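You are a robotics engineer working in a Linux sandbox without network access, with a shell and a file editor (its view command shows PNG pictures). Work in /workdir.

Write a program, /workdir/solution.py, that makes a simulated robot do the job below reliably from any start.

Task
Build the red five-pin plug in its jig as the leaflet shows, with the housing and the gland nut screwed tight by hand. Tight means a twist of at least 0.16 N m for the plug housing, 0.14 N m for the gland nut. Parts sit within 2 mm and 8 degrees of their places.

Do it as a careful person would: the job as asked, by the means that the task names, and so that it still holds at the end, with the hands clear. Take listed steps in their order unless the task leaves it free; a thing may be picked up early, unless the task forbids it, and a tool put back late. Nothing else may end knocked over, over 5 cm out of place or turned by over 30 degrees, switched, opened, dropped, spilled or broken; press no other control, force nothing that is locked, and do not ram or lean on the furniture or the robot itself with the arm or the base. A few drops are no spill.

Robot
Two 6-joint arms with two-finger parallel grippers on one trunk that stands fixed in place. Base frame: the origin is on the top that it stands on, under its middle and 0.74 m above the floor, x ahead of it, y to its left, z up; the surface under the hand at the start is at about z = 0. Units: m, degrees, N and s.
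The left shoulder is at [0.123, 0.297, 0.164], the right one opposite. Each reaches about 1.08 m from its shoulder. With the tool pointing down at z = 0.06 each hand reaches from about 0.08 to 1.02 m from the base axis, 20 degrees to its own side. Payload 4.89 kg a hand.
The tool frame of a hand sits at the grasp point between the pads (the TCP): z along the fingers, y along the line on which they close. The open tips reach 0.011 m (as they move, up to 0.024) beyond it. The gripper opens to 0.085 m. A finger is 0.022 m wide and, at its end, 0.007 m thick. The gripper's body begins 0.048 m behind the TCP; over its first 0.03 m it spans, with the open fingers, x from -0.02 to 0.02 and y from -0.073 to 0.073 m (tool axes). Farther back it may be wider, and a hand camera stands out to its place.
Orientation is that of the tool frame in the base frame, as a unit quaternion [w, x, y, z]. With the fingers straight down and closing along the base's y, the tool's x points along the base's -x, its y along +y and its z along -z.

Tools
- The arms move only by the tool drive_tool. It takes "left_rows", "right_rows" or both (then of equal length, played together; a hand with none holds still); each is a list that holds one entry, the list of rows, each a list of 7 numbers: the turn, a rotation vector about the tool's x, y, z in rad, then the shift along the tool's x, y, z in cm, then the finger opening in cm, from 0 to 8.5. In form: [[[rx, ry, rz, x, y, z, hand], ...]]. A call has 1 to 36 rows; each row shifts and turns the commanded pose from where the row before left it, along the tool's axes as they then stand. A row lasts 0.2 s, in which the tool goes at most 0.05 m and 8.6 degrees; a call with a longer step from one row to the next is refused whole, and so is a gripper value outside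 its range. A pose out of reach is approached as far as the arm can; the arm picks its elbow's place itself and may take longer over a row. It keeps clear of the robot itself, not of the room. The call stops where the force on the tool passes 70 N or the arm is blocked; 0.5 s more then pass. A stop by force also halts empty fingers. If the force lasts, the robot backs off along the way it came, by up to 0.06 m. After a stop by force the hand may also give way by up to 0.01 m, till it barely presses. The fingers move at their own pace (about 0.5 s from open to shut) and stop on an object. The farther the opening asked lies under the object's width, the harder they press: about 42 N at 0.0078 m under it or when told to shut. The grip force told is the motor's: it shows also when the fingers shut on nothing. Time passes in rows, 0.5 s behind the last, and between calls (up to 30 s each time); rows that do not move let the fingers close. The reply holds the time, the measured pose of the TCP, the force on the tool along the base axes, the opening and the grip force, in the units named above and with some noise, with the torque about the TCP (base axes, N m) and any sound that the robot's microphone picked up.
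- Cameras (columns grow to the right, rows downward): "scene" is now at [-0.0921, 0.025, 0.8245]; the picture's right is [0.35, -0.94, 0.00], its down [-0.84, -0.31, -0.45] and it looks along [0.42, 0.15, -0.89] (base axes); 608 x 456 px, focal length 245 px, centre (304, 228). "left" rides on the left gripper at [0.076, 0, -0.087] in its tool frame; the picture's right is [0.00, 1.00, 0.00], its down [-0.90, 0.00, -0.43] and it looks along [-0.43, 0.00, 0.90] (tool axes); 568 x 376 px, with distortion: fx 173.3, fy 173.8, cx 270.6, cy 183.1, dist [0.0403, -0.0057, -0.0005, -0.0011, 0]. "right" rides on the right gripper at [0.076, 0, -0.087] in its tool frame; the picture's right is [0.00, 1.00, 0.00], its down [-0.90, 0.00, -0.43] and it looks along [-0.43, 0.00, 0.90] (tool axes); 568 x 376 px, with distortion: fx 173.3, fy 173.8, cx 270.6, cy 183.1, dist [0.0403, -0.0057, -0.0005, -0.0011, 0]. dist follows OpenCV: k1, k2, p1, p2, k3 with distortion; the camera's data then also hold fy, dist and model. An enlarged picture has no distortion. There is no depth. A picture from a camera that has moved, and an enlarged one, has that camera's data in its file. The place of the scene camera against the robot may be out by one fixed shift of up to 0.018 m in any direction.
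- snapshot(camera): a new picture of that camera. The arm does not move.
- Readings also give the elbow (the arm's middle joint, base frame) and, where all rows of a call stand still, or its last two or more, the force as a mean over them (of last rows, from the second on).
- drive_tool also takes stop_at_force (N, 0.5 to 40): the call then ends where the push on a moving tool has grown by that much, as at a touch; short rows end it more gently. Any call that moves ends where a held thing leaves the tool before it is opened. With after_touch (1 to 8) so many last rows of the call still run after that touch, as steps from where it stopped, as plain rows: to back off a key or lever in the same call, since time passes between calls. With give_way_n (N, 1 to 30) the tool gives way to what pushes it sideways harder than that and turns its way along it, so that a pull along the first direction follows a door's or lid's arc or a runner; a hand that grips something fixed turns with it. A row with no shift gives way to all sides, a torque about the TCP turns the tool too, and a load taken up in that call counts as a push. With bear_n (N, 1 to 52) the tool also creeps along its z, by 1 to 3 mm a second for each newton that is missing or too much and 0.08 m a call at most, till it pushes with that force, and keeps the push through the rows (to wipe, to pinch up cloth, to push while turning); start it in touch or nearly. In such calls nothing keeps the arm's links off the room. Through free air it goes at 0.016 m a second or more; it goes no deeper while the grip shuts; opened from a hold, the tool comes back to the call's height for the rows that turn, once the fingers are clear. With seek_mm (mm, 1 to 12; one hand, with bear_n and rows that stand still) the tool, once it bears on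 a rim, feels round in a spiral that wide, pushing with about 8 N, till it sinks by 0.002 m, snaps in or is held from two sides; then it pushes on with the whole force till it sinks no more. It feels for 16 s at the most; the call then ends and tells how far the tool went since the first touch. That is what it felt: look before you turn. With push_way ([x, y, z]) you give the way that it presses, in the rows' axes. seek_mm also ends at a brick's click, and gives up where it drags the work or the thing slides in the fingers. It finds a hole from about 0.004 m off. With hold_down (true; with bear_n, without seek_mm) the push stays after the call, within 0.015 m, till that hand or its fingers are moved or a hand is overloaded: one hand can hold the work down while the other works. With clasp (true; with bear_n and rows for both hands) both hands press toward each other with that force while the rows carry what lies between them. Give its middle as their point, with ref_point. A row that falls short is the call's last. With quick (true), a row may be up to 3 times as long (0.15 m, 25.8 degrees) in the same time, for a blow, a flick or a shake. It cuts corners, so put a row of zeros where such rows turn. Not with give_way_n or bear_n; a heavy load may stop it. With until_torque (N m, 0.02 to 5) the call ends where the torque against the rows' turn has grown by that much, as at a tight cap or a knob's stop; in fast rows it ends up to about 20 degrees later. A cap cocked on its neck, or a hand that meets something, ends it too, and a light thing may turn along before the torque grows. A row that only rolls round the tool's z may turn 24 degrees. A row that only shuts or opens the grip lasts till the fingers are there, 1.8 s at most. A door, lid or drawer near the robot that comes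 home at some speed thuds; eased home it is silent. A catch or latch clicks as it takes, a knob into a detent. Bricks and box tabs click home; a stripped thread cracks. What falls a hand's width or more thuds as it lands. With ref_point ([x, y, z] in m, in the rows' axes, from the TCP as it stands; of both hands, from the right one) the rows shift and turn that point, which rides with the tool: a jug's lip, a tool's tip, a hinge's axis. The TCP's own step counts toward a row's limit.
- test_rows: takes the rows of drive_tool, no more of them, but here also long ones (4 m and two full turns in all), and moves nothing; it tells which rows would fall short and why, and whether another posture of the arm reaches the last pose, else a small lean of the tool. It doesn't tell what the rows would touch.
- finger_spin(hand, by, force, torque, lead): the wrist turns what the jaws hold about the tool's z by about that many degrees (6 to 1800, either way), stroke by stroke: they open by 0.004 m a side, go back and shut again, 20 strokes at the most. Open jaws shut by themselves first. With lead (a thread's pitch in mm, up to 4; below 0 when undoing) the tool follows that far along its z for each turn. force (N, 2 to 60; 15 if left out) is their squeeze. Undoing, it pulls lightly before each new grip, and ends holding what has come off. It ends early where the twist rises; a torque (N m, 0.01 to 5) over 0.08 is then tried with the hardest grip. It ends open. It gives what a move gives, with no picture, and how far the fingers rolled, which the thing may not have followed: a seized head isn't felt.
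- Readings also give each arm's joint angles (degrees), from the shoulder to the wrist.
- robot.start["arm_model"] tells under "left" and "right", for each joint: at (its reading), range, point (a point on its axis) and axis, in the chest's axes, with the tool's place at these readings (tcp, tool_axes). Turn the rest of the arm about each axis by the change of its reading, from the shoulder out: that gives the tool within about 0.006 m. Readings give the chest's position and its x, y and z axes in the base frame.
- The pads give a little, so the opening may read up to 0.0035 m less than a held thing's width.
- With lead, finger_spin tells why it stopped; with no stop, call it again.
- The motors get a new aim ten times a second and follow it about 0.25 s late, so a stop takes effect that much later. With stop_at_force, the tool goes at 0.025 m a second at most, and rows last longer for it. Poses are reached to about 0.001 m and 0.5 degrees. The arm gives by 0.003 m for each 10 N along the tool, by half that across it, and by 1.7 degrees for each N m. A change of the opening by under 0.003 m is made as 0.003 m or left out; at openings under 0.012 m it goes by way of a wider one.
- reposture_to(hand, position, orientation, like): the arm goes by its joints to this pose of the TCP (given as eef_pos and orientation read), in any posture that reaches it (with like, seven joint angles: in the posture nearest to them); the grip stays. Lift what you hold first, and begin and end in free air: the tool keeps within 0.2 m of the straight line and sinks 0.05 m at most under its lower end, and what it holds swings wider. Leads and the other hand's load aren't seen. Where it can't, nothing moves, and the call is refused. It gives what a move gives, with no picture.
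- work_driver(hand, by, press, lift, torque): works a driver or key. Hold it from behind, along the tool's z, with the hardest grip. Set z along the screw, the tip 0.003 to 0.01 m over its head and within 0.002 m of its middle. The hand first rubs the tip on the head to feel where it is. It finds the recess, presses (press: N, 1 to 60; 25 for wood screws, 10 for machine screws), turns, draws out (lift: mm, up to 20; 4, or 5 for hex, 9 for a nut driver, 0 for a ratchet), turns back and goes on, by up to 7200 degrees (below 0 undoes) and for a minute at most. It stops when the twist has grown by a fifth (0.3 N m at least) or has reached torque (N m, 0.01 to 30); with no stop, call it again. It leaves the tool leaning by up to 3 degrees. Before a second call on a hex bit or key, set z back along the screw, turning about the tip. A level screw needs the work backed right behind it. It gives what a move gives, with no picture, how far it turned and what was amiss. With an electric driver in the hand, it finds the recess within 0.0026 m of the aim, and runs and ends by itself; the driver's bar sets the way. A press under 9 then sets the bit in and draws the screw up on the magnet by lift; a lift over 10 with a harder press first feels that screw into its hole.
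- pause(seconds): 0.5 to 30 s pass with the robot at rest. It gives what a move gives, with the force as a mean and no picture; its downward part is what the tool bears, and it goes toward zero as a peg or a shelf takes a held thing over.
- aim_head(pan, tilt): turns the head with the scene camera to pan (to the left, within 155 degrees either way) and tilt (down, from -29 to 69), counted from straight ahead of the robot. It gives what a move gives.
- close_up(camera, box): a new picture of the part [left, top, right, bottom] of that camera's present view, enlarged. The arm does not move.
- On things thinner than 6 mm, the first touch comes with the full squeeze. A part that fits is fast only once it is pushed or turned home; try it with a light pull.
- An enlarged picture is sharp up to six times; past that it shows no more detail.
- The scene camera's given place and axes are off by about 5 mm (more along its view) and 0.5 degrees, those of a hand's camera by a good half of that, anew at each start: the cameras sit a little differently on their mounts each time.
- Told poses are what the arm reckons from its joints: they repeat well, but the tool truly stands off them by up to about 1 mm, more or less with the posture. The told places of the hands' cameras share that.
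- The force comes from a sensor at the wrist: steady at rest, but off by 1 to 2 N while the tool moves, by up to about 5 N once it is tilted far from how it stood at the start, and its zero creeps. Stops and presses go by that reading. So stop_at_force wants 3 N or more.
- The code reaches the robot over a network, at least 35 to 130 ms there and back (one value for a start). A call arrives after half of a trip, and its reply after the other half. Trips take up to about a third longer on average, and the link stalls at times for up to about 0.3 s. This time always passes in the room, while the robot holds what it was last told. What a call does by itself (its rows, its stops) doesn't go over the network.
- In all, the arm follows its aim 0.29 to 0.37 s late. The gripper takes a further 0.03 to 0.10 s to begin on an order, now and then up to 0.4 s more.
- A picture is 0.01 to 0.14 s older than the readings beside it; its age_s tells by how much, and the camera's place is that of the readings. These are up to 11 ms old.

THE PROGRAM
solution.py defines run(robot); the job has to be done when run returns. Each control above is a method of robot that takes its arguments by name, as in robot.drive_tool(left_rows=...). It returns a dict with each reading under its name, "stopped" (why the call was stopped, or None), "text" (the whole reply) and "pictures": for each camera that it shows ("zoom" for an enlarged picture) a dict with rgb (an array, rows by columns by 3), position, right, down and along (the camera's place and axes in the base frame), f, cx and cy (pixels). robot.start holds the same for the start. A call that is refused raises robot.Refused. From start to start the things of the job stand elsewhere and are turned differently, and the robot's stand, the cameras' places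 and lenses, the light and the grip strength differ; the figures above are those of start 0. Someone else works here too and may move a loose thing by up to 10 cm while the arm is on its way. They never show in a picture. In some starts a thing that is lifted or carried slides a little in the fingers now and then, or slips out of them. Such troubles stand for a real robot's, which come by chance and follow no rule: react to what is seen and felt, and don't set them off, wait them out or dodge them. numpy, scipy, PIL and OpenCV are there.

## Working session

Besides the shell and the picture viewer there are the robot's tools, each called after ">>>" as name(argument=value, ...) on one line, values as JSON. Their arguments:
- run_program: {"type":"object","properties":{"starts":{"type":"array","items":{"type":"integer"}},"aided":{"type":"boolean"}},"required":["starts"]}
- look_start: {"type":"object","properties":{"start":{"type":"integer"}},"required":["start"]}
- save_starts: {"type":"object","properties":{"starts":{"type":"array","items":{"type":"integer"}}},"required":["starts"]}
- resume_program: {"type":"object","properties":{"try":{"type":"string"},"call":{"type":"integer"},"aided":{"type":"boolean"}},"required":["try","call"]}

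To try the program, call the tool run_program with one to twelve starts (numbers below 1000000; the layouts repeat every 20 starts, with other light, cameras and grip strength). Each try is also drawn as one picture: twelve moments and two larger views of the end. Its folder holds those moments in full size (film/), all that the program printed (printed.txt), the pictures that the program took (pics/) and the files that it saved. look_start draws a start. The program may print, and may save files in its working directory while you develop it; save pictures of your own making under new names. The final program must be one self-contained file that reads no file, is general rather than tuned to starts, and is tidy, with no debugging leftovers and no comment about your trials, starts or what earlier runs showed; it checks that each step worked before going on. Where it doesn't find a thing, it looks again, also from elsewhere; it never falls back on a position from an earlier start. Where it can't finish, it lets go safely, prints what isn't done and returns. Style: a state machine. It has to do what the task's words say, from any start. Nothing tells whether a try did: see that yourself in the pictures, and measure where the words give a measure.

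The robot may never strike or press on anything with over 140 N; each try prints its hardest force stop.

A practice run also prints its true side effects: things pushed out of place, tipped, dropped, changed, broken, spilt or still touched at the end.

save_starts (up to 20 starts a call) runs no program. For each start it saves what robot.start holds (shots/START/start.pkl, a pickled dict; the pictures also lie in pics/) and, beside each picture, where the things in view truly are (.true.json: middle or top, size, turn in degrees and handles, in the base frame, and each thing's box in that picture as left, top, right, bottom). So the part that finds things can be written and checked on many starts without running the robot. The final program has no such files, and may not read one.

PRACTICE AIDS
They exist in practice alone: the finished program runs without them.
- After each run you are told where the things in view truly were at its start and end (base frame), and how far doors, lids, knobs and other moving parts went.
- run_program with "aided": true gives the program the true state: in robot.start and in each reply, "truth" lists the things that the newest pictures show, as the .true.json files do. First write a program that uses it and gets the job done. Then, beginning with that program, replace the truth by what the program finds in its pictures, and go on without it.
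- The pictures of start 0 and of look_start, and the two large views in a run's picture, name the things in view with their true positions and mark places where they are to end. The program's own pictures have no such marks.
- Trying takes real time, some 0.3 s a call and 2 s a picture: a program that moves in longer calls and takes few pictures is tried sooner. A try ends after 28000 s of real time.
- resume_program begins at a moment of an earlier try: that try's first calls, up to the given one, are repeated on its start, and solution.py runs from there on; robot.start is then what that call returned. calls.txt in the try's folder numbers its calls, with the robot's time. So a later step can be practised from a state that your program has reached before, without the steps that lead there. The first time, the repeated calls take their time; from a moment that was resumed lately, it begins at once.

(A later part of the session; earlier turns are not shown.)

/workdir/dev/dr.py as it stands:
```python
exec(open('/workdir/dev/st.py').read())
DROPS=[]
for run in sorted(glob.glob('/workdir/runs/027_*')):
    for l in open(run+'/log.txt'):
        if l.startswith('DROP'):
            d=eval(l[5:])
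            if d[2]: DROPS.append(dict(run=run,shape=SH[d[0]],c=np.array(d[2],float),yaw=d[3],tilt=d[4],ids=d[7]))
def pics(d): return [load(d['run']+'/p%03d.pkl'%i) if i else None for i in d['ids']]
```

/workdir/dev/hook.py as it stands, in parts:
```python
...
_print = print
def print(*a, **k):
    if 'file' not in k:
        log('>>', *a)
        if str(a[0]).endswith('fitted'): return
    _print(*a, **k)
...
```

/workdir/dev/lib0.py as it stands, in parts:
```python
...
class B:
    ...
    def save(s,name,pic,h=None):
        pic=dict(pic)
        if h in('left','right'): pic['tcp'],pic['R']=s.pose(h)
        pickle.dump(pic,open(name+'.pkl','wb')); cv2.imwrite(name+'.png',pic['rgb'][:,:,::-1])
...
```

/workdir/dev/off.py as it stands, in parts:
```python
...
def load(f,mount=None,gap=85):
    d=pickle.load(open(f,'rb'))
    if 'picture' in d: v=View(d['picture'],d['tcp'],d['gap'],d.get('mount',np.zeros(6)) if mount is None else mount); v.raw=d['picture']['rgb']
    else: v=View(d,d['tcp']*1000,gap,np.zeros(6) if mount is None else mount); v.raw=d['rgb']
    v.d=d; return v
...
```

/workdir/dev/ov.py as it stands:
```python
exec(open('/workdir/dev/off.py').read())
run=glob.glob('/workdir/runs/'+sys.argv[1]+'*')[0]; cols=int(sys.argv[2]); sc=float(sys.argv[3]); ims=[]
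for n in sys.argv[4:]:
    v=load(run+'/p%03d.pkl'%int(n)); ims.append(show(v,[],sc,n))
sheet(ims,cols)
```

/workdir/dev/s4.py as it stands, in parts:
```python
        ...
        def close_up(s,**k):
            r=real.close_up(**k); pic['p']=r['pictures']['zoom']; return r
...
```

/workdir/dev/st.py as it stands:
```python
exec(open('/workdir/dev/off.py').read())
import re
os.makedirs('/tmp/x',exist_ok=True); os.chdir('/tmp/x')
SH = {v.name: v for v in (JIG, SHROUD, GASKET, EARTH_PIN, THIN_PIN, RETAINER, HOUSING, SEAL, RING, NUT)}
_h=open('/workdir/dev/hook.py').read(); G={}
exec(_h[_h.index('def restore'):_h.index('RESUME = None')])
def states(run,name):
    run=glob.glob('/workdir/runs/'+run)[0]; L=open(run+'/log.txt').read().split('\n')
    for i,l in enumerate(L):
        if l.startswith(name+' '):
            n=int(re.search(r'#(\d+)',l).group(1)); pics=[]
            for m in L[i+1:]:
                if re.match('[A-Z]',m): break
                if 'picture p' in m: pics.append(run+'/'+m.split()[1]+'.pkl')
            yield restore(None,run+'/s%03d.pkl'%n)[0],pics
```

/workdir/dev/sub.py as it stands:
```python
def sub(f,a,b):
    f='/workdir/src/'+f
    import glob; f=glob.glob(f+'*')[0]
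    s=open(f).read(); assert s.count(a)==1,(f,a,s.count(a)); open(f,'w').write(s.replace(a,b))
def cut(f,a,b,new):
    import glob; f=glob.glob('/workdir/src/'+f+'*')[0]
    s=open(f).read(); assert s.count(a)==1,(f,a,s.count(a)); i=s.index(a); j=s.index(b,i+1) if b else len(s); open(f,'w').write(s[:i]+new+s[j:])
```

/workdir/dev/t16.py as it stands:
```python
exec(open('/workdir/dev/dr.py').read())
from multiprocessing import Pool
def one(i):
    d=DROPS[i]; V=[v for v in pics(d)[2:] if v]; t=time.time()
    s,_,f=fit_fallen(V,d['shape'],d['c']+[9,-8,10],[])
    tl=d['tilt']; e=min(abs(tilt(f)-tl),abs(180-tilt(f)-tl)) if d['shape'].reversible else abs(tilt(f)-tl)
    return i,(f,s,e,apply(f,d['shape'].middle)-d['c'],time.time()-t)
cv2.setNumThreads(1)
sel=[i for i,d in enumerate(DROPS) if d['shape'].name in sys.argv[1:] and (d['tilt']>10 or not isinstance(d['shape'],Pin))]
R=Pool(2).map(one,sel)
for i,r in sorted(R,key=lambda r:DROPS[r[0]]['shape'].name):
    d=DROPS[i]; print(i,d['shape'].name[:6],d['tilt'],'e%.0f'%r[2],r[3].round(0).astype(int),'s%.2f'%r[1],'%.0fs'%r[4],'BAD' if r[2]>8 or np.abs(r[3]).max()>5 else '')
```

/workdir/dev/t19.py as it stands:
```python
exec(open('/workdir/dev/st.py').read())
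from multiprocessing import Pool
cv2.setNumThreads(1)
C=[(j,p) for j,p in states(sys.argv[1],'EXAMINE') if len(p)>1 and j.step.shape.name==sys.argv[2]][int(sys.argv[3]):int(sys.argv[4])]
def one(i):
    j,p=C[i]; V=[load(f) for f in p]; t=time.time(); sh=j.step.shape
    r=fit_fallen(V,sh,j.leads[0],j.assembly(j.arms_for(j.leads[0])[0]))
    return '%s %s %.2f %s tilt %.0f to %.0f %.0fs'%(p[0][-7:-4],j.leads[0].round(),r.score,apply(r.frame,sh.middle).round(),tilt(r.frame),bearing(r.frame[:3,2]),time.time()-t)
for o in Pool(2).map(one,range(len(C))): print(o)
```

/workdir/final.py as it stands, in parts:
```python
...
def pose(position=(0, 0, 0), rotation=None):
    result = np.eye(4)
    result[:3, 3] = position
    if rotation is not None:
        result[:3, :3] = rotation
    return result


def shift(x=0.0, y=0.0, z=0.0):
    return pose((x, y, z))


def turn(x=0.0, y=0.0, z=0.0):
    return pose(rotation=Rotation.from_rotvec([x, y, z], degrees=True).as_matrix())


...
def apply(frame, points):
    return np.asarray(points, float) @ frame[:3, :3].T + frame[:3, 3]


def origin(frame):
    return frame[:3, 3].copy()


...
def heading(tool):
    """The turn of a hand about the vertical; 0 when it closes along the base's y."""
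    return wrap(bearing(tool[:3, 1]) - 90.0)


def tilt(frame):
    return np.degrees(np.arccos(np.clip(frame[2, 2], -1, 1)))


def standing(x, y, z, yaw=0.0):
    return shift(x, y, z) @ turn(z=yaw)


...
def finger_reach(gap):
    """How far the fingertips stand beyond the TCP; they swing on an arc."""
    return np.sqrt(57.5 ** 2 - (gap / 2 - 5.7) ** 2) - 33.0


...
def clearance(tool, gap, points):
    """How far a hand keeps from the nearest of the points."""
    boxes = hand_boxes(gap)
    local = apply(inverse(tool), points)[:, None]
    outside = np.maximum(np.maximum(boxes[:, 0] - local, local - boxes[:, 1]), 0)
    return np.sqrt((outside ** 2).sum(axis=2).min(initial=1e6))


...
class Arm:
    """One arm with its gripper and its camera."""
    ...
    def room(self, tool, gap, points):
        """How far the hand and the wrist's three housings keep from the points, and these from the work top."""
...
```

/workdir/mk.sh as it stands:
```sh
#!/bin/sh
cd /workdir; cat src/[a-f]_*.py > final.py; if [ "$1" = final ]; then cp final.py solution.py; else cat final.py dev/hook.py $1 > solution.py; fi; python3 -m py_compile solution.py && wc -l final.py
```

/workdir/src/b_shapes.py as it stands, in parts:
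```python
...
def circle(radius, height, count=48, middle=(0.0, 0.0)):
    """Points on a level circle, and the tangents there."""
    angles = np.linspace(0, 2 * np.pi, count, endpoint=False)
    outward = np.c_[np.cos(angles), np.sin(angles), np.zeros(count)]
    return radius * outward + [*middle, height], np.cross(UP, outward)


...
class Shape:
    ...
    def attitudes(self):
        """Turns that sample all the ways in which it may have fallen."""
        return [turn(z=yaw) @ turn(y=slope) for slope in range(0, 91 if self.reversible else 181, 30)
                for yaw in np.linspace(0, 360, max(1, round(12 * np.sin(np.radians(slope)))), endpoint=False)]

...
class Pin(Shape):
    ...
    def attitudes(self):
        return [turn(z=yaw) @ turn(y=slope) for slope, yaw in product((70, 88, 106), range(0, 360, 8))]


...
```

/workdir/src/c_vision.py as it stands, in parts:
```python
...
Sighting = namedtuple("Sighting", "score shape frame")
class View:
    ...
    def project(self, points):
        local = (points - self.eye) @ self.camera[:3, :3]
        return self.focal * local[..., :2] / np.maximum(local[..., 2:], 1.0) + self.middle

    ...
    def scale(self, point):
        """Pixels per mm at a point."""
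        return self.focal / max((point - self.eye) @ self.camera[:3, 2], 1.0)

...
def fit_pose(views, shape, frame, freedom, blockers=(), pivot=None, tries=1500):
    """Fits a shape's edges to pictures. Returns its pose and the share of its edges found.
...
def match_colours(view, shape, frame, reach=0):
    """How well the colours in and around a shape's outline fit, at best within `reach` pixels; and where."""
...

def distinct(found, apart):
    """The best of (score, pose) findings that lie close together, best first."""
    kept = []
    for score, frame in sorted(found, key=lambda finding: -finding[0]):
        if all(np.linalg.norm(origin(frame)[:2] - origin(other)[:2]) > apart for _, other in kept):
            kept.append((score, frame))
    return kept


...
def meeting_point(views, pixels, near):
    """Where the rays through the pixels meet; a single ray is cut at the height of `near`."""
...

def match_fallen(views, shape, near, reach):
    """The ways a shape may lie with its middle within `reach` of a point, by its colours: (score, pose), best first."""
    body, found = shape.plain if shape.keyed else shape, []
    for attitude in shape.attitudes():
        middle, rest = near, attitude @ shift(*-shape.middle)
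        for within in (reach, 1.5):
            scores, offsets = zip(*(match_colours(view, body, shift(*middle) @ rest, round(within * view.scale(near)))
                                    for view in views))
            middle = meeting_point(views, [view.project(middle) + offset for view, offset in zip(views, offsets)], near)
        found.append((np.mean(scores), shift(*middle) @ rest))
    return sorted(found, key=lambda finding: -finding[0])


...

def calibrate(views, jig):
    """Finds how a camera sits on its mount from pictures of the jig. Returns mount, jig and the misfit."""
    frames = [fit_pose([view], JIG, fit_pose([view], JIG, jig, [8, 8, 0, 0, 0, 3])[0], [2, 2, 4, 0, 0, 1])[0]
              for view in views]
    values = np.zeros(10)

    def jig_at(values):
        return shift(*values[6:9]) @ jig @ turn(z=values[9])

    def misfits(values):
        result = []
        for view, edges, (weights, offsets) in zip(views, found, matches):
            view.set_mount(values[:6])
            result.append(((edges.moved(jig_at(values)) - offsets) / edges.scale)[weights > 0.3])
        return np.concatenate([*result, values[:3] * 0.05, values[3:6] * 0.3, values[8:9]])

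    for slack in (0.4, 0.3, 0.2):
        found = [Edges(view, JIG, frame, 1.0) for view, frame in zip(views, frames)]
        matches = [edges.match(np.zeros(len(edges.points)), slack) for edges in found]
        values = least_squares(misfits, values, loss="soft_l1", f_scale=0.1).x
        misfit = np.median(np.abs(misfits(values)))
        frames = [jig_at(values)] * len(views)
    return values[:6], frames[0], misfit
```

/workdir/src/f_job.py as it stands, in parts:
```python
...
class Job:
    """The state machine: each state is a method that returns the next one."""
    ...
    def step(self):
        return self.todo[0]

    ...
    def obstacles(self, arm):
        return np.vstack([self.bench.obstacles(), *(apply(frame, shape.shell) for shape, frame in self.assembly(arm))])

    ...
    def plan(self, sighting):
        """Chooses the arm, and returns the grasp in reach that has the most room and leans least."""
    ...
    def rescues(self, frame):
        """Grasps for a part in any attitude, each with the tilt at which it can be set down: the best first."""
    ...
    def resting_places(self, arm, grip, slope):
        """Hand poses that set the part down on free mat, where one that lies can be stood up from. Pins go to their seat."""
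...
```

View /workdir/v.png

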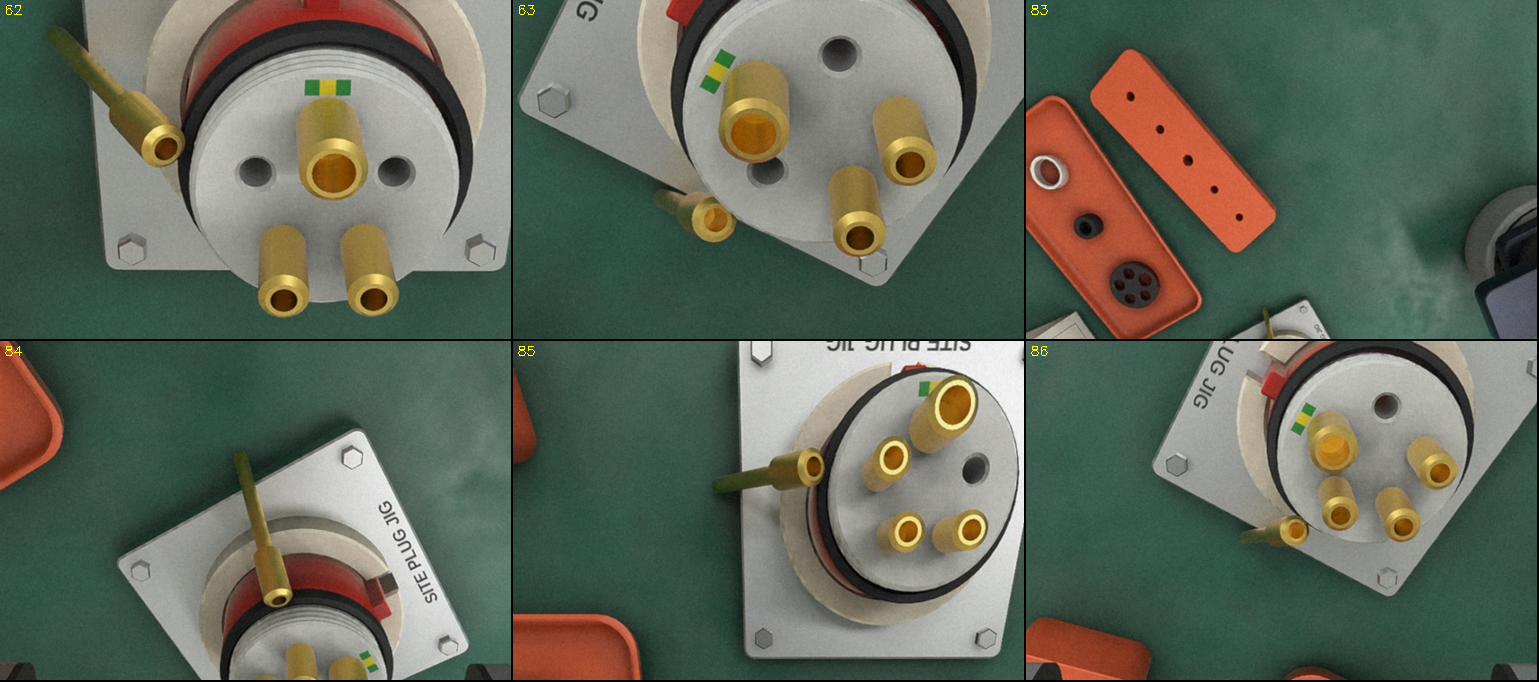

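```bash
cd /workdir && python3 - <<'E'
exec(open('/workdir/dev/sub.py').read())
cut('c','def match_fallen(','def calibrate(','''def match_attitude(views, shape, attitude, near, reach):
    """Where a shape in one attitude shows its colours best, with its middle within `reach` of a point: (score, pose)."""
    middle, rest = near, attitude @ shift(*-shape.middle)
    for within in (reach, 1.5):
        scores, offsets = zip(*(match_colours(view, shape, shift(*middle) @ rest, round(within * view.scale(near)))
                                for view in views))
        middle = meeting_point(views, [view.project(middle) + offset for view, offset in zip(views, offsets)], near)
    return np.mean(scores), shift(*middle) @ rest


def match_fallen(views, shape, near, reach):
    """The ways a shape may lie with its middle within `reach` of a point, by its colours: (score, pose), best first."""
    body = shape.plain if shape.keyed else shape
    return best_first(match_attitude(views, body, attitude, near, reach) for attitude in shape.attitudes())


def fit_fallen(views, shape, near, blockers):
    """Finds from several sides how a shape lies near a point, in whatever attitude."""
    body = shape.plain if shape.keyed else shape

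    def refit(frame):
        frame, support = fit_pose(views, body, frame, [2, 2, 3, 15, 15, 15], blockers, tries=600)
        return 2 * support + np.mean([match_colours(view, body, frame)[0] for view in views]), frame

    def neighbours(frame):
        attitude, middle = pose(rotation=frame[:3, :3]), apply(frame, shape.middle)
        return best_first(match_attitude(views, body, attitude @ turn(*swing), middle, 8) for swing in circle(10, 0, 8)[0])

    fits = best_first(refit(frame) for _, frame in match_fallen(views, shape, near, 25)[:16])
    for count in (4, 2, 1):
        fits = best_first(best_first([fit, refit(fit[1]), refit(neighbours(fit[1])[0][1])])[0] for fit in fits[:count])
    score, frame = fits[0]
    if shape.reversible and tilt(frame) > 90:
        frame = frame @ shift(*2 * shape.middle) @ turn(x=180)
    return Sighting(score, shape, frame)


''')
sub('c','''def distinct(found, apart):
    """The best of (score, pose) findings that lie close together, best first."""
    kept = []
    for score, frame in sorted(found, key=lambda finding: -finding[0]):
''','''def best_first(found):
    return sorted(found, key=lambda finding: -finding[0])


def distinct(found, apart):
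    """The best of (score, pose) findings that lie close together, best first."""
    kept = []
    for score, frame in best_first(found):
''')
sub('b','''        return [turn(z=yaw) @ turn(y=slope) for slope, yaw in product((70, 88, 106), range(0, 360, 8))]
''','''        lying, leaning = product((70, 88, 106), range(0, 360, 8)), product((25, 48, 130, 155), range(0, 360, 20))
        return [turn(z=yaw) @ turn(y=slope) for slope, yaw in (*lying, *leaning)]
''')
E
python3 dev/t19.py 028_start10 gasket 0 10;python3 dev/t19.py 028_start13 "thin pin" 0 10
```

```text
025 [307.   2.   5.] 1.83 [292.  13.  57.] tilt 52 to 123 22s
033 [295.  -0.   5.] 1.75 [292.  12.  57.] tilt 52 to 123 26s
036 [290.   9.  67.] 1.96 [291.  13.  57.] tilt 53 to 123 22s
040 [ 20. -26.   5.] 1.21 [ 33. -24. 108.] tilt 77 to -90 29s
047 [289.   6.   5.] 1.89 [292.  12.  57.] tilt 52 to 123 21s
054 [275. -13.   5.] 0.93 [296.   1.  23.] tilt 17 to -4 20s
058 [307.   2.   5.] 1.74 [292.  12.  57.] tilt 52 to 123 19s
061 [ 218. -208.    5.] 0.93 [ 212. -216.   -6.] tilt 84 to 159 22s
069 [303.   4.   5.] 1.85 [292.  12.  57.] tilt 51 to 123 18s
073 [ 20. -27.   5.] 1.05 [ 26. -27.  93.] tilt 80 to -90 23s
067 [237. -31.   6.] 1.93 [242. -45.  29.] tilt 29 to 84 39s
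080 [234. -31.   6.] 1.78 [242. -45.  30.] tilt 29 to 83 38s
084 [246. -42.   6.] 2.10 [242. -45.  30.] tilt 29 to 83 40s
091 [247. -38.   6.] 1.92 [242. -45.  30.] tilt 29 to 84 41s
098 [248. -33.   6.] 2.04 [243. -45.  30.] tilt 29 to 84 40s
104 [234. -31.   6.] 1.96 [242. -45.  30.] tilt 29 to 84 38s
108 [244. -45.   6.] 1.92 [242. -45.  30.] tilt 29 to 84 39s
115 [248. -33.   6.] 1.97 [242. -45.  29.] tilt 29 to 84 40s
122 [249. -32.   6.] 1.95 [242. -45.  30.] tilt 29 to 84 34s
128 [233. -31.   6.] 2.10 [242. -45.  29.] tilt 29 to 84 34s
```

```bash
cd /workdir && cat > dev/t20.py <<'E'
exec(open('/workdir/dev/st.py').read())
def hd(t): return '%s h%.0f p%.0f r%.0f' % (origin(t).round().astype(int), heading(t), np.degrees(np.arcsin(t[2, 0])), np.degrees(np.arcsin(t[2, 1])))
for run,name,c,tl,to in (('028_start10','gasket',(291.6,12.5,57),52,123),('028_start13','thin pin',(242.3,-45,30),29,84)):
    j=[j for j,p in states(run,'EXAMINE') if j.step.shape.name==name][2]; sh=j.step.shape
    frame=standing(*c,to)@turn(y=tl)@shift(*-sh.middle)
    R=j.rescues(frame); print(name,len(R))
    for k,(choice,arm,tool,grip,slope) in enumerate(R[:4]):
        P=j.resting_places(arm,grip,slope); print('  ',arm.side,hd(tool),slope,'room %.1f'%arm.room(tool,j.step.width+9,j.obstacles(arm)),hd(P[0]) if P else None)
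E
python3 dev/t20.py; time python3 dev/t16.py shroud gasket "earth pin" "thin pin" retainer housing "cable seal" "clamp ring" "gland nut" | awk '{printf "%s | ", $0} NR%2==0 {print ""}'
```

```text
gasket 10
   right [304  26  87] h103 p43 r-23 0 room 0.6 [402  24  24] h0 p0 r0
   right [304  26  87] h-77 p-43 r23 0 room 0.6 [418 -24  24] h0 p0 r0
   left [304  26  87] h103 p43 r-23 0 room 0.2 [402  24  24] h0 p0 r0
   left [304  26  87] h-77 p-43 r23 0 room 0.2 [418 -24  24] h0 p0 r0
thin pin 182
   right [243 -42  73] h84 p-1 r0 0 room 5.3 [228  13  88] h0 p-30 r0
   right [243 -38  74] h84 p9 r0 0 room 4.8 [230  13  90] h0 p-20 r0
   right [242 -46  71] h84 p-11 r0 0 room 5.0 [225  13  84] h0 p-40 r0
   right [243 -42  73] h-96 p1 r0 0 room 5.3 [264  13  88] h0 p30 r0
Still running in the background as job /tmp/bash_jobs.1000/4e11c10d97c6 (pid 6589).
```

```bash
tail -n +11 /tmp/bash_jobs.1000/4e11c10d97c6/stdout; cat /tmp/bash_jobs.1000/4e11c10d97c6/stderr; cd /workdir; for s in 9 11 12; do echo == $s; grep "FORCED\|^>> .*slip\|^EXAM\|^RETR\|^SET_D\|fallen\|  take\|  place\|TRUE .*tilt [1-9]" runs/028_start$s/log.txt | sed 's/ real.*//; s/^ *//; s/shorts.*//' | cut -c1-100 > /tmp/l$s.txt; wc -l /tmp/l$s.txt; done; sed -n '/earth pin: slip/,/retainer: slip/p' /tmp/l9.txt | head -50
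```

```text
8 cable  0 e89 [ -4 -13 -12] s1.29 14s BAD | 11 cable  180 e0 [-1  1  1] s2.07 16s  | 
23 cable  0 e63 [ 2 -2 -5] s1.51 13s BAD | 33 cable  0 e0 [ 0  1 -1] s2.09 16s  | 
38 cable  95 e2 [-1  0 -2] s1.84 16s  | 50 cable  19 e0 [1 0 1] s1.37 19s  | 
53 cable  90 e3 [-1  0  0] s1.45 16s  | 65 cable  0 e1 [ 0  0 -3] s1.90 10s  | 
9 clamp  0 e1 [ 0  0 -1] s2.33 18s  | 12 clamp  180 e1 [ 0  1 -1] s2.25 17s  | 
24 clamp  180 e1 [ 0 -1  0] s2.34 17s  | 34 clamp  180 e2 [0 1 0] s2.21 18s  | 
39 clamp  90 e3 [-1  0  1] s2.11 15s  | 51 clamp  0 e0 [0 1 1] s2.55 16s  | 
54 clamp  0 e1 [-1  0  1] s2.49 17s  | 66 clamp  0 e5 [ 0  1 -1] s2.03 11s  | 
2 earth  87 e3 [ 1  1 -1] s2.28 33s  | 16 earth  87 e1 [ 0  1 -5] s2.28 33s  | 
26 earth  87 e1 [0 1 0] s2.05 27s  | 43 earth  87 e0 [0 1 0] s2.31 32s  | 
58 earth  87 e0 [ 0  1 -2] s2.01 31s  | 1 gasket 180 e2 [ 0  0 -1] s1.93 19s  | 
15 gasket 154 e2 [0 0 0] s2.19 19s  | 42 gasket 25 e3 [ 0  0 -1] s1.88 20s  | 
57 gasket 41 e1 [-1  1 -1] s1.98 19s  | 10 gland  90 e0 [ 0 -1  1] s2.00 18s  | 
13 gland  0 e1 [ 0  1 -1] s2.51 18s  | 25 gland  0 e3 [ 1  0 -1] s2.52 19s  | 
35 gland  0 e0 [-1  0  0] s2.21 21s  | 40 gland  0 e2 [-1  1 -1] s2.50 19s  | 
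52 gland  0 e106 [ 24 -41  -7] s1.11 21s BAD | 55 gland  160 e1 [ 1  0 -1] s2.10 23s  | 
67 gland  90 e2 [-1  0  0] s1.89 12s  | 7 housin 115 e0 [ 0  0 -1] s1.78 30s  | 
22 housin 115 e0 [ 0  1 -1] s1.98 30s  | 32 housin 0 e0 [ 0  0 -1] s2.41 31s  | 
37 housin 115 e0 [-1  0  1] s2.01 30s  | 49 housin 115 e0 [ 0  1 -1] s1.92 30s  | 
64 housin 115 e1 [ 0 -1 -2] s2.01 22s  | 6 retain 0 e1 [0 1 1] s2.19 17s  | 
21 retain 22 e0 [0 1 0] s2.16 15s  | 31 retain 0 e5 [1 1 1] s1.86 17s  | 
36 retain 180 e9 [0 0 0] s1.96 16s BAD | 48 retain 19 e0 [0 0 0] s2.26 19s  | 
63 retain 23 e4 [0 1 0] s1.74 11s  | 0 shroud 101 e0 [0 2 2] s1.97 42s  | 
14 shroud 103 e0 [1 2 3] s2.05 37s  | 41 shroud 0 e1 [ 2 -1  1] s1.77 38s  | 
56 shroud 165 e0 [ 2  0 -1] s2.27 35s  | 3 thin p 86 e1 [ 1  1 -1] s1.94 27s  | 
4 thin p 88 e2 [ 1  0 -3] s2.25 29s  | 5 thin p 75 e1 [ 0  0 -2] s2.23 30s  | 
17 thin p 88 e4 [ 0  0 -3] s2.07 29s  | 18 thin p 88 e1 [0 0 0] s2.23 29s  | 
20 thin p 104 e1 [ 1  1 -3] s2.29 28s  | 27 thin p 73 e0 [ 0  0 -2] s2.43 28s  | 
28 thin p 88 e6 [ 1  1 -3] s1.91 28s  | 29 thin p 88 e1 [ 0  1 -1] s2.30 32s  | 
30 thin p 94 e2 [ 0  0 -3] s2.16 31s  | 46 thin p 83 e0 [0 1 0] s2.33 32s  | 
59 thin p 88 e2 [ 0  0 -3] s1.96 27s  | 61 thin p 112 e1 [ 0  0 -2] s2.46 28s  | 
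62 thin p 82 e2 [-1  0 -2] s1.94 26s  | 
real	12m52.618s
user	24m29.823s
sys	0m21.528s
== 9
90 /tmp/l9.txt
== 11
105 /tmp/l11.txt
== 12
126 /tmp/l12.txt
>> earth pin: slipped out of the fingers
TRUE thick earth pin [ 255. -115.    5.] yaw -2.0 tilt 87 [-0.004, 0.014]
EXAMINE [earth pin] #237
fallen 2.29 [ 255.3 -114.4    4.7] tilt 87.5 toward 85
RETRIEVE [earth pin] #246
take right [257.7 -88.   29.3] h 85 pitch 28 roll 0 
EXAMINE [earth pin] #259
fallen 2.32 [ 255.3 -114.3    4.7] tilt 87.1 toward 85
RETRIEVE [earth pin] #268
take right [257.4 -92.2  29.9] h -95 pitch -17 roll 0 
EXAMINE [earth pin] #279
fallen 2.20 [ 255.2 -114.4    4.2] tilt 87.7 toward 85
RETRIEVE [earth pin] #288
take left [257.7 -87.9  29.3] h 85 pitch 28 roll 0 
EXAMINE [earth pin] #304
fallen 2.46 [ 255.2 -114.4    4.9] tilt 86.8 toward 85
RETRIEVE [earth pin] #313
take left [257.2 -92.4  30.1] h -95 pitch -17 roll 0 
TRUE thick earth pin [ 259. -115.    5.] yaw 159.0 tilt 87 [-0.003, 0.013]
EXAMINE [earth pin] #328
fallen 2.24 [ 259.  -115.3    4.9] tilt 87.7 toward 83
RETRIEVE [earth pin] #337
take right [263.8 -76.9  26.7] h -97 pitch -8 roll 0 
SET_DOWN [earth pin] #344
place [381.2  60.   26.5] h 0 pitch -8 roll 0 part tilt 88
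TRUE thick earth pin [421.  61.   5.] yaw -99.0 tilt 87 [-0.004, 0.013]
EXAMINE [earth pin] #351
fallen 2.29 [420.3  60.9   5.1] tilt 88.1 toward -180
RETRIEVE [earth pin] #361
take right [393.5  60.9  29.4] h 0 pitch -28 roll 0 
TRUE thick earth pin [286.   0. 119.] yaw 150.0 tilt 1 [0.086, 0.153]
take right [ 206.8 -136.2   87.5] h 0 pitch 0 roll 0 
take right [ 209.7 -166.    87.5] h 0 pitch 0 roll 0 
TRUE thin pin [311.   7. 136.] yaw -85.0 tilt 1 [0.103, 0.17]
take right [ 215.4 -225.6   87.5] h 0 pitch 0 roll 0 
take right [ 218.4 -255.5   87.5] h -15 pitch 0 roll 0 
take right [ 338.5 -130.3   29.5] h -0 pitch 0 roll 0 
FORCED drop
>> retainer: slipped out of the fingers
```

```bash
cd /workdir; for n in 246 268 288 313 337 361; do sed -n "/^RETRIEVE.*#$n /,/^S[E]/p" runs/028_start9/log.txt | grep -v "miss\|TRUE" | sed 's/ real.*//; s/^ *//' | cut -c1-130 | head -9; done; grep -A4 "^EXAMINE.*#237" runs/028_start9/log.txt | grep picture
```

```text
RETRIEVE [earth pin] #246
#251 648s drive r [257.7 -88.1  60.1] gap 85.1 F [0.1, -0.2, 0.8] Tz -0.01  
take right [257.7 -88.   29.3] h 85 pitch 28 roll 0 shorts 2
#252 650s drive r [257.7 -88.2  60.1] gap 20.0 F [0.0, -0.4, 0.8] Tz -0.02  
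#253 652s drive r [258.  -87.7  35.3] gap 20.0 F [-0.9, -0.1, 0.7] Tz 0.06  
#254 654s drive r [258.3 -87.4  32.8] gap 20.0 F [-0.3, -1.4, 1.8] Tz 0.0 stopped in row 5 (right hand): TOUCH; 's line, as far al
#255 655s drive r [258.3 -87.4  32.8] gap 20.0 F [-0.1, -1.4, 1.5] Tz -0.01  
#256 656s drive r [257.7 -88.1  59.9] gap 20.0 F [-0.7, -0.6, 1.0] Tz 0.03  
SEARCH [earth pin] #256
RETRIEVE [earth pin] #268
#271 708s drive r [257.3 -92.4  60.7] gap 84.9 F [-0.1, 0.0, 0.5] Tz -0.02  
take right [257.4 -92.2  29.9] h -95 pitch -17 roll 0 shorts 0
#272 709s drive r [257.3 -92.4  60.6] gap 19.6 F [-0.3, 0.1, 0.5] Tz -0.02  
#273 711s drive r [257.5 -92.4  35.9] gap 19.6 F [-0.5, -0.5, 0.2] Tz 0.0  
#274 713s drive r [257.1 -92.2  32. ] gap 19.6 F [0.0, -0.5, 1.1] Tz -0.02 stopped in row 5 (right hand): TOUCH; 's line, as far a
#275 714s drive r [257.1 -92.2  32.1] gap 19.6 F [-0.2, -0.1, 1.1] Tz -0.01  
#276 715s drive r [257.  -92.5  60.9] gap 19.6 F [0.2, -0.2, 0.4] Tz -0.03  
SEARCH [earth pin] #276
RETRIEVE [earth pin] #288
#289 771s drive r [ 339.8 -381.1  329.6] gap 85.1 F [0.1, 0.1, 0.1] Tz -0.02  
#293 778s drive l [256.9 -87.6  59.4] gap 85.1 F [-0.8, -0.3, 0.0] Tz 0.04  
take left [257.7 -87.9  29.3] h 85 pitch 28 roll 0 shorts 1
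#294 780s drive l [258.1 -87.3  60.3] gap 20.5 F [-0.7, -0.5, -0.1] Tz 0.03  
#295 781s drive l [257.1 -88.4  59.2] gap 20.5 F [-0.8, -0.1, 0.1] Tz 0.05  
#296 782s drive l [258.2 -88.2  60.3] gap 20.5 F [-0.9, -0.3, -0.1] Tz 0.04  
#297 784s drive l [257.9 -87.7  35.1] gap 20.5 F [-0.9, -0.4, 0.1] Tz 0.04  
#298 786s drive l [257.9 -87.8  32.6] gap 20.5 F [-1.1, -0.1, 0.7] Tz 0.06 stopped in row 5 (left hand): TOUCH; 's line, as far al
RETRIEVE [earth pin] #313
#314 842s drive r [ 339.6 -380.1  330.4] gap 85.1 F [0.0, 0.6, 0.4] Tz 0.01  
#317 849s drive l [255.7 -92.5  61.9] gap 85.1 F [-0.8, -0.3, 0.0] Tz 0.02  
take left [257.2 -92.4  30.1] h -95 pitch -17 roll 0 shorts 0
#318 850s drive l [256.8 -92.4  61.3] gap 20.5 F [-0.3, 0.1, 0.0] Tz 0.0  
#319 853s drive l [257.  -92.8  35.8] gap 20.5 F [-0.9, -0.1, -0.1] Tz 0.03  
#320 855s drive l [256.7 -92.8  31. ] gap 20.5 F [-0.7, 0.0, -0.4] Tz 0.02 stopped in row 6 (left hand): TOUCH; 's line, as far al
#321 856s drive l [257.7 -92.9  32. ] gap 20.5 F [-1.0, -0.3, -0.7] Tz 0.01  
#322 857s drive l [258.1 -92.9  33.3] gap 8.7 F [-0.6, 0.5, 2.2] Tz 0.02  
RETRIEVE [earth pin] #337
#340 915s drive r [263.9 -76.6  57.6] gap 85.1 F [0.4, 0.3, 0.2] Tz -0.02  
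take right [263.8 -76.9  26.7] h -97 pitch -8 roll 0 shorts 0
#341 916s drive r [263.9 -76.8  57.3] gap 19.6 F [0.7, 0.3, 1.2] Tz -0.03  
#342 918s drive r [264.2 -76.5  32.9] gap 19.6 F [-0.7, -0.1, 0.7] Tz -0.01  
#343 920s drive r [264.4 -76.5  25.4] gap 19.6 F [0.6, 0.1, 1.5] Tz -0.03  
#344 922s drive r [264.5 -76.5  25.6] gap 10.8 F [0.7, -0.1, 1.3] Tz -0.02  
SET_DOWN [earth pin] #344
RETRIEVE [earth pin] #361
#364 990s drive r [394.2  61.2  59.7] gap 85.1 F [0.5, -2.2, 1.1] Tz 0.14  
take right [393.5  60.9  29.4] h 0 pitch -28 roll 0 shorts 1
#365 991s drive r [393.   60.9  59.8] gap 20.0 F [1.5, -2.5, 0.4] Tz 0.13  
#366 994s drive r [393.9  60.6  35.8] gap 20.0 F [1.5, -2.5, 0.9] Tz 0.16  
#367 996s drive r [393.6  60.9  28.1] gap 20.0 F [0.5, -2.4, 1.1] Tz 0.16  
#368 997s drive r [393.6  61.   28.2] gap 10.8 F [0.8, -2.4, 1.3] Tz 0.17  
CARRY [earth pin] #368
#370 1002s drive r [302.3 -15.3 146.7] gap 10.8 F [1.5, 1.8, -1.1] Tz 0.25  
   picture p056 at [ 254.9 -113.9    7.6]
```

```bash
cd /workdir && python3 dev/ov.py 028_start9 3 0.9 56 57 58; grep -m3 "TRUE.*\(jig\|tray\)" runs/028_start9/log.txt
```

```text
      TRUE housing tray [302. 226.   7.] yaw -117.0 tilt 0 [0.0, 0.014]
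      TRUE gland tray [ 349. -184.    7.] yaw -78.0 tilt 0 [0.0, 0.014]
      TRUE gland tray [ 350. -184.    7.] yaw -78.0 tilt 0 [0.0, 0.014]
```

View /workdir/v.png

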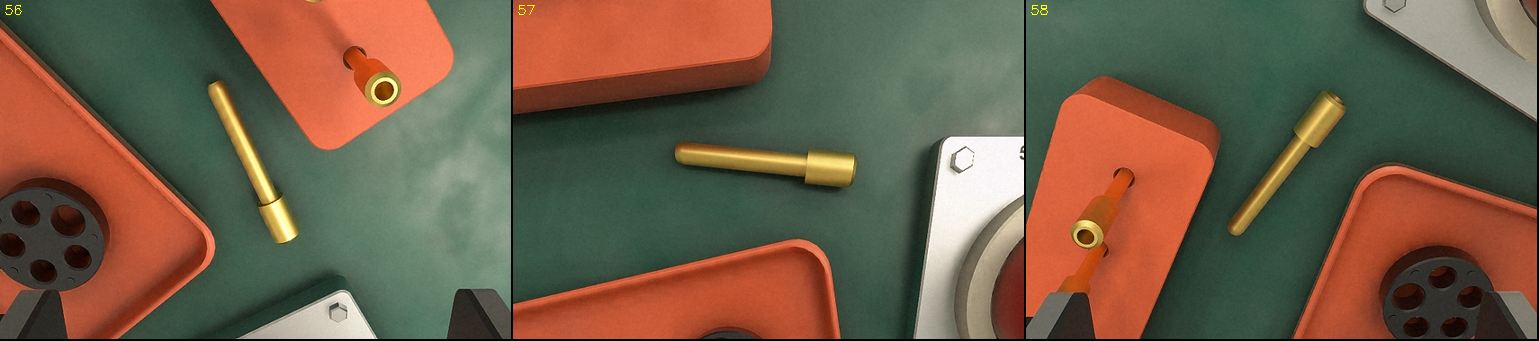

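```bash
cd /workdir && sed -n '250,256p' runs/028_start9/calls.txt | cut -c1-200; cat > dev/look1.py <<'E'
def run(robot):
    from PIL import Image
    ims=[]
    r=robot.close_up(camera='right',box=[170,100,370,300]); ims.append(r['pictures']['zoom']['rgb'])
    _print(r['right_eef_pos'], r['right_wrist_force'], r['right_torque'])
    r=robot.snapshot(camera='scene'); p=r['pictures']['scene']
    d=np.array([.257,-.09,.02])-p['position']; u=p['cx']+p['f']*d@p['right']/(d@p['along']); v=p['cy']+p['f']*d@p['down']/(d@p['along'])
    ims.append(robot.close_up(camera='scene',box=[int(u-50),int(v-38),int(u+50),int(v+38)])['pictures']['zoom']['rgb'])
    for i in range(5):
        r=robot.drive_tool(right_rows=[[[0,0,0,0,0,0.1,2.0],[0,0,0,0,0,0,2.0],[0,0,0,0,0,0,2.0],[0,0,0,0,0,0,2.0]]]); _print(r['right_eef_pos'], r['right_wrist_force'], r['right_torque'])
    H=max(i.shape[0] for i in ims)
    Image.fromarray(np.hstack([np.pad(i,((0,H-i.shape[0]),(0,0),(0,0))) for i in ims])).save('/workdir/v.png' if 0 else 'look.png')
E
./mk.sh dev/look1.py
```

```text
250 642.5 s test_rows
251 648.5 s drive_tool
252 649.8 s drive_tool
253 652.0 s drive_tool
254 653.7 s drive_tool
255 654.6 s drive_tool
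256 655.8 s drive_tool
1583 final.py
```

>>> resume_program(try="028_start9", call=254, aided=true)

```text
start 9: the program crashed; ended at 654 s after 1 calls; force stops 0; side effects: sp small is still touched; picture: runs/029_start9/film.png
truly, at the start (base frame, m): plug shroud middle [0.318, 0.169, 0.031], turned -117.0 degrees; pin retainer middle [0.338, -0.13, 0.01], turned -78.0 degrees; gasket middle [0.245, 0.208, 0.007], turned -117.0 degrees; cable seal middle [0.351, -0.194, 0.013], turned -78.0 degrees; clamp ring middle [0.362, -0.245, 0.01], turned -78.0 degrees; thick earth pin middle [0.213, -0.196, 0.038], turned -84.0 degrees; plug housing middle [0.357, 0.245, 0.036], turned -117.0 degrees; gland nut middle [0.285, 0.286, 0.017], turned -117.0 degrees; five-pin plug leaflet middle [0.59, 0.021, 0.133], turned -83.0 degrees; scorched tier middle [0.38, -0.54, 0.021], turned -90.0 degrees; tower leaflet middle [0.614, -0.78, 0.133], turned -90.0 degrees; gland tray middle [0.349, -0.184, 0.007], turned -78.0 degrees; housing tray middle [0.302, 0.226, 0.007], turned -117.0 degrees; pin holder middle [0.213, -0.196, 0.014], turned -84.0 degrees
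truly, at the end (base frame, m): plug shroud middle [0.298, 0.0, 0.039], turned -90.0 degrees; pin retainer middle [0.338, -0.13, 0.01], turned -78.0 degrees; gasket middle [0.3, 0.0, 0.052], turned -30.0 degrees; cable seal middle [0.351, -0.194, 0.013], turned -78.0 degrees; clamp ring middle [0.362, -0.245, 0.01], turned -78.0 degrees; thick earth pin middle [0.255, -0.115, 0.005], turned -2.0 degrees; thin pin middle [0.207, -0.136, 0.038], turned -84.0 degrees; thin pin middle [0.21, -0.166, 0.038], turned -84.0 degrees; thin pin middle [0.216, -0.226, 0.038], turned -84.0 degrees; plug housing middle [0.357, 0.245, 0.036], turned -117.0 degrees; gland nut middle [0.285, 0.286, 0.017], turned -117.0 degrees; pin holder middle [0.213, -0.196, 0.014], turned -84.0 degrees; gland tray middle [0.349, -0.184, 0.007], turned -78.0 degrees; housing tray middle [0.302, 0.226, 0.007], turned -117.0 degrees; five-pin plug leaflet middle [0.59, 0.021, 0.133], turned -83.0 degrees; electric cross screwdriver middle [0.339, 0.77, 0.159], turned -90.0 degrees
Traceback (most recent call last):
  File "solution.py", line 1723, in run
    _print(r['right_eef_pos'], r['right_wrist_force'], r['right_torque'])
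           ~^^^^^^^^^^^^^^^^^
KeyError: 'right_eef_pos'
```

```bash
cd /workdir && sed -i "s/^    _print(r\['right_eef_pos'\], r\['right_wrist_force'\], r\['right_torque'\])$//" dev/look1.py && ./mk.sh dev/look1.py; python3 - <<'E'
import pickle
d=pickle.load(open('/workdir/runs/028_start9/p057.pkl','rb'))
for t in d['truth']:
    if 'tray' in t['name']: print(t)
E
```

```text
1583 final.py
{'name': 'gland tray', 'centre': [0.349, -0.184, 0.007], 'size': [0.21, 0.1, 0.014], 'yaw': -78.0, 'tilt': 0, 'foot_top_z': [0.0, 0.014]}
{'name': 'housing tray', 'centre': [0.302, 0.226, 0.007], 'size': [0.2, 0.2, 0.014], 'yaw': -117.0, 'tilt': 0, 'foot_top_z': [0.0, 0.014]}
```

>>> resume_program(try="028_start9", call=254, aided=true)

```text
start 9: the program ran to its end; ended at 662 s after 8 calls; force stops 0; side effects: sp small is still touched; picture: runs/030_start9/film.png
truly, at the start (base frame, m): plug shroud middle [0.318, 0.169, 0.031], turned -117.0 degrees; pin retainer middle [0.338, -0.13, 0.01], turned -78.0 degrees; gasket middle [0.245, 0.208, 0.007], turned -117.0 degrees; cable seal middle [0.351, -0.194, 0.013], turned -78.0 degrees; clamp ring middle [0.362, -0.245, 0.01], turned -78.0 degrees; thick earth pin middle [0.213, -0.196, 0.038], turned -84.0 degrees; plug housing middle [0.357, 0.245, 0.036], turned -117.0 degrees; gland nut middle [0.285, 0.286, 0.017], turned -117.0 degrees; five-pin plug leaflet middle [0.59, 0.021, 0.133], turned -83.0 degrees; scorched tier middle [0.38, -0.54, 0.021], turned -90.0 degrees; tower leaflet middle [0.614, -0.78, 0.133], turned -90.0 degrees; gland tray middle [0.349, -0.184, 0.007], turned -78.0 degrees; housing tray middle [0.302, 0.226, 0.007], turned -117.0 degrees; pin holder middle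 [0.213, -0.196, 0.014], turned -84.0 degrees
truly, at the end (base frame, m): plug shroud middle [0.298, 0.0, 0.039], turned -90.0 degrees; pin retainer middle [0.338, -0.131, 0.01], turned -78.0 degrees; gasket middle [0.3, 0.0, 0.052], turned -30.0 degrees; cable seal middle [0.352, -0.195, 0.013], turned -78.0 degrees; clamp ring middle [0.362, -0.246, 0.01], turned -78.0 degrees; thick earth pin middle [0.255, -0.115, 0.005], turned -2.0 degrees; thin pin middle [0.207, -0.136, 0.038], turned -84.0 degrees; thin pin middle [0.21, -0.166, 0.038], turned -84.0 degrees; thin pin middle [0.216, -0.226, 0.038], turned -84.0 degrees; plug housing middle [0.357, 0.245, 0.036], turned -117.0 degrees; gland nut middle [0.285, 0.286, 0.017], turned -117.0 degrees; pin holder middle [0.213, -0.196, 0.014], turned -84.0 degrees; gland tray middle [0.35, -0.185, 0.007], turned -78.0 degrees; housing tray middle [0.302, 0.226, 0.007], turned -117.0 degrees; five-pin plug leaflet middle [0.59, 0.021, 0.133], turned -83.0 degrees; electric cross screwdriver middle [0.339, 0.77, 0.159], turned -90.0 degrees
[0.2575, -0.0873, 0.0327] [0.3, -1.2, 3.9] [0.22, -0.2, 0.04]
[0.2577, -0.0875, 0.0326] [-1.6, 0.3, 7.0] [0.18, -0.17, 0.03]
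[0.2577, -0.0876, 0.0326] [-1.4, 0.1, 7.1] [0.17, -0.19, 0.04]
[0.2576, -0.0877, 0.0325] [-0.6, 0.0, 9.9] [0.18, -0.31, 0.08]
[0.2576, -0.0882, 0.0323] [-0.7, 1.5, 12.6] [0.19, -0.3, 0.06]
```

View /workdir/runs/030_start9/look.png

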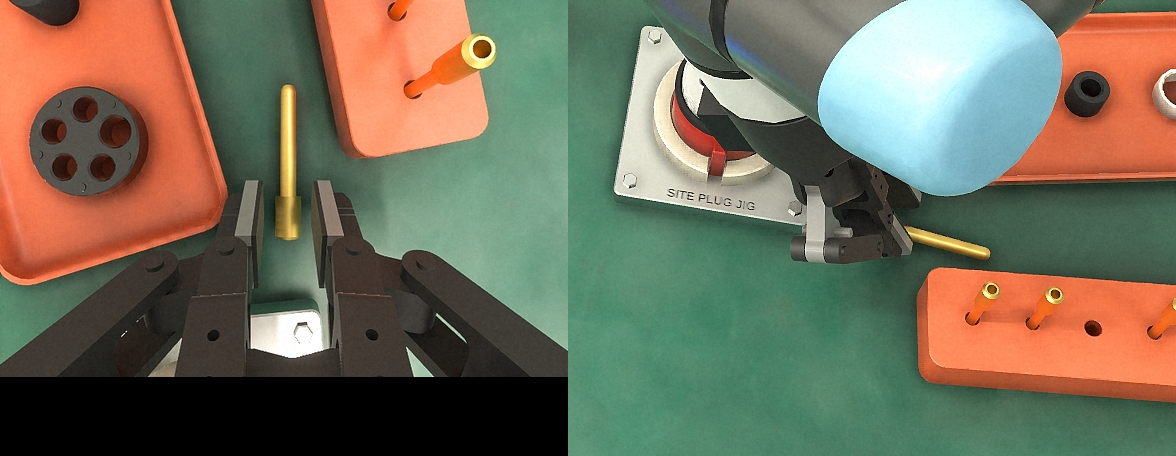

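```bash
cd /workdir && cat > dev/t21.py <<'E'
exec(open('/workdir/dev/st.py').read())
Job.DEFAULTS = dict(tight=False, choice=None, place=None, last_seen=None, fallen=False, viewpoints=[], leads=[])
Arm.can_reach=lambda s,t: True
Job.use=lambda s,a: setattr(s,'arm',a)
old=hand_boxes
def new(gap):
    tip, half = finger_reach(gap), gap / 2
    finger = np.array([[(-11, half, tip - 14), (11, half + 7.5, tip)],[(-8, half, tip - 14), (8, half + 13, tip - 4.5)],
                       [(-12, half, tip - 34), (12, half + 17, tip - 14)],
                       [(-20, half, -48), (20, half + 32, tip - 34)]])
    body = [[(-30, -75, -100), (30, 75, -46)], [(30, -25, -130), (102, 25, -72)], [(-48, -48, -340), (48, 48, -100)]]
    return np.sort(np.concatenate([finger, finger * [1, -1, 1], body]), axis=1)
def one(run):
    global hand_boxes
    out=run[-7:]
    for j,p in states(run,'PICK'):
        if isinstance(j.step.shape,Pin): continue
        res=[]; j.tries={}
        for hand_boxes in (old,new):
            g=j.plan(j.target)
            if g is None: res.append('NONE'); continue
            t=j.target.frame@g; hand_boxes=new
            res.append('%.0f/%.0f r%.1f'%(heading(t),180-tilt(t),min(9,clearance(t,j.step.width+14,j.obstacles(j.arm)))))
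        if res[0]!=res[1] or 'r0' in res[1] or 'r1' in res[1]: out+=' | %s %s -> %s'%(j.step.shape.name[:6],*res)
    return out
from multiprocessing import Pool
runs=[r.split('/')[-1] for r in sorted(glob.glob('/workdir/runs/026_*')+glob.glob('/workdir/runs/022_*'))]
for o in Pool(2).map(one,runs): print(o)
E
time python3 dev/t21.py 2>&1 | tail -30 | cut -c1-330
```

```text
start20 | retain 0/0 r2.5 -> -30/0 r6.9
start21
start24 | retain -30/0 r0.8 -> 15/0 r7.0
start25 | retain 15/0 r2.0 -> -30/0 r7.0 | clamp  0/0 r3.4 -> -30/0 r7.2
start26 | retain 0/0 r4.3 -> -30/0 r6.0
start27 | retain 0/0 r4.4 -> -30/0 r5.5
start28
start29 | retain 0/0 r2.9 -> -15/0 r4.9 | clamp  0/0 r4.6 -> -15/0 r5.7
start30 | retain 0/0 r1.7 -> 30/0 r6.9 | clamp  0/0 r4.5 -> 15/0 r5.4
start31 | retain 0/0 r3.1 -> 30/0 r7.0
start32 | gasket 0/0 r4.7 -> -15/0 r6.7 | retain 0/0 r2.6 -> 30/0 r6.7
start34
start35 | retain 0/0 r3.3 -> 30/0 r5.3 | clamp  0/0 r4.5 -> 15/0 r6.2
start36 | retain 0/0 r2.0 -> -30/0 r6.1 | retain 0/0 r1.9 -> -30/0 r6.1 | retain 0/0 r1.6 -> -30/0 r6.1 | retain 0/0 r2.2 -> -30/0 r6.4 | retain 0/0 r1.9 -> -30/0 r6.3 | retain 0/0 r2.1 -> -30/0 r6.2 | retain 0/0 r2.0 -> -30/0 r6.1 | retain 0/0 r1.8 -> -30/0 r5.9 | retain 0/0 r2.1 -> -30/0 r6.3
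start37 | retain 0/0 r3.7 -> -30/0 r5.5 | clamp  0/0 r4.3 -> -15/0 r5.7
start38 | retain -15/0 r1.9 -> 15/0 r5.9
start39 | retain -0/0 r1.7 -> 30/0 r6.9 | clamp  0/0 r3.9 -> 15/0 r5.5
start41 | retain 0/0 r1.4 -> 30/0 r6.9 | clamp  0/0 r4.4 -> 30/0 r7.2
start42
start48 | clamp  0/0 r3.5 -> -15/0 r5.1
real	0m43.158s
user	1m15.582s
sys	0m1.983s
```

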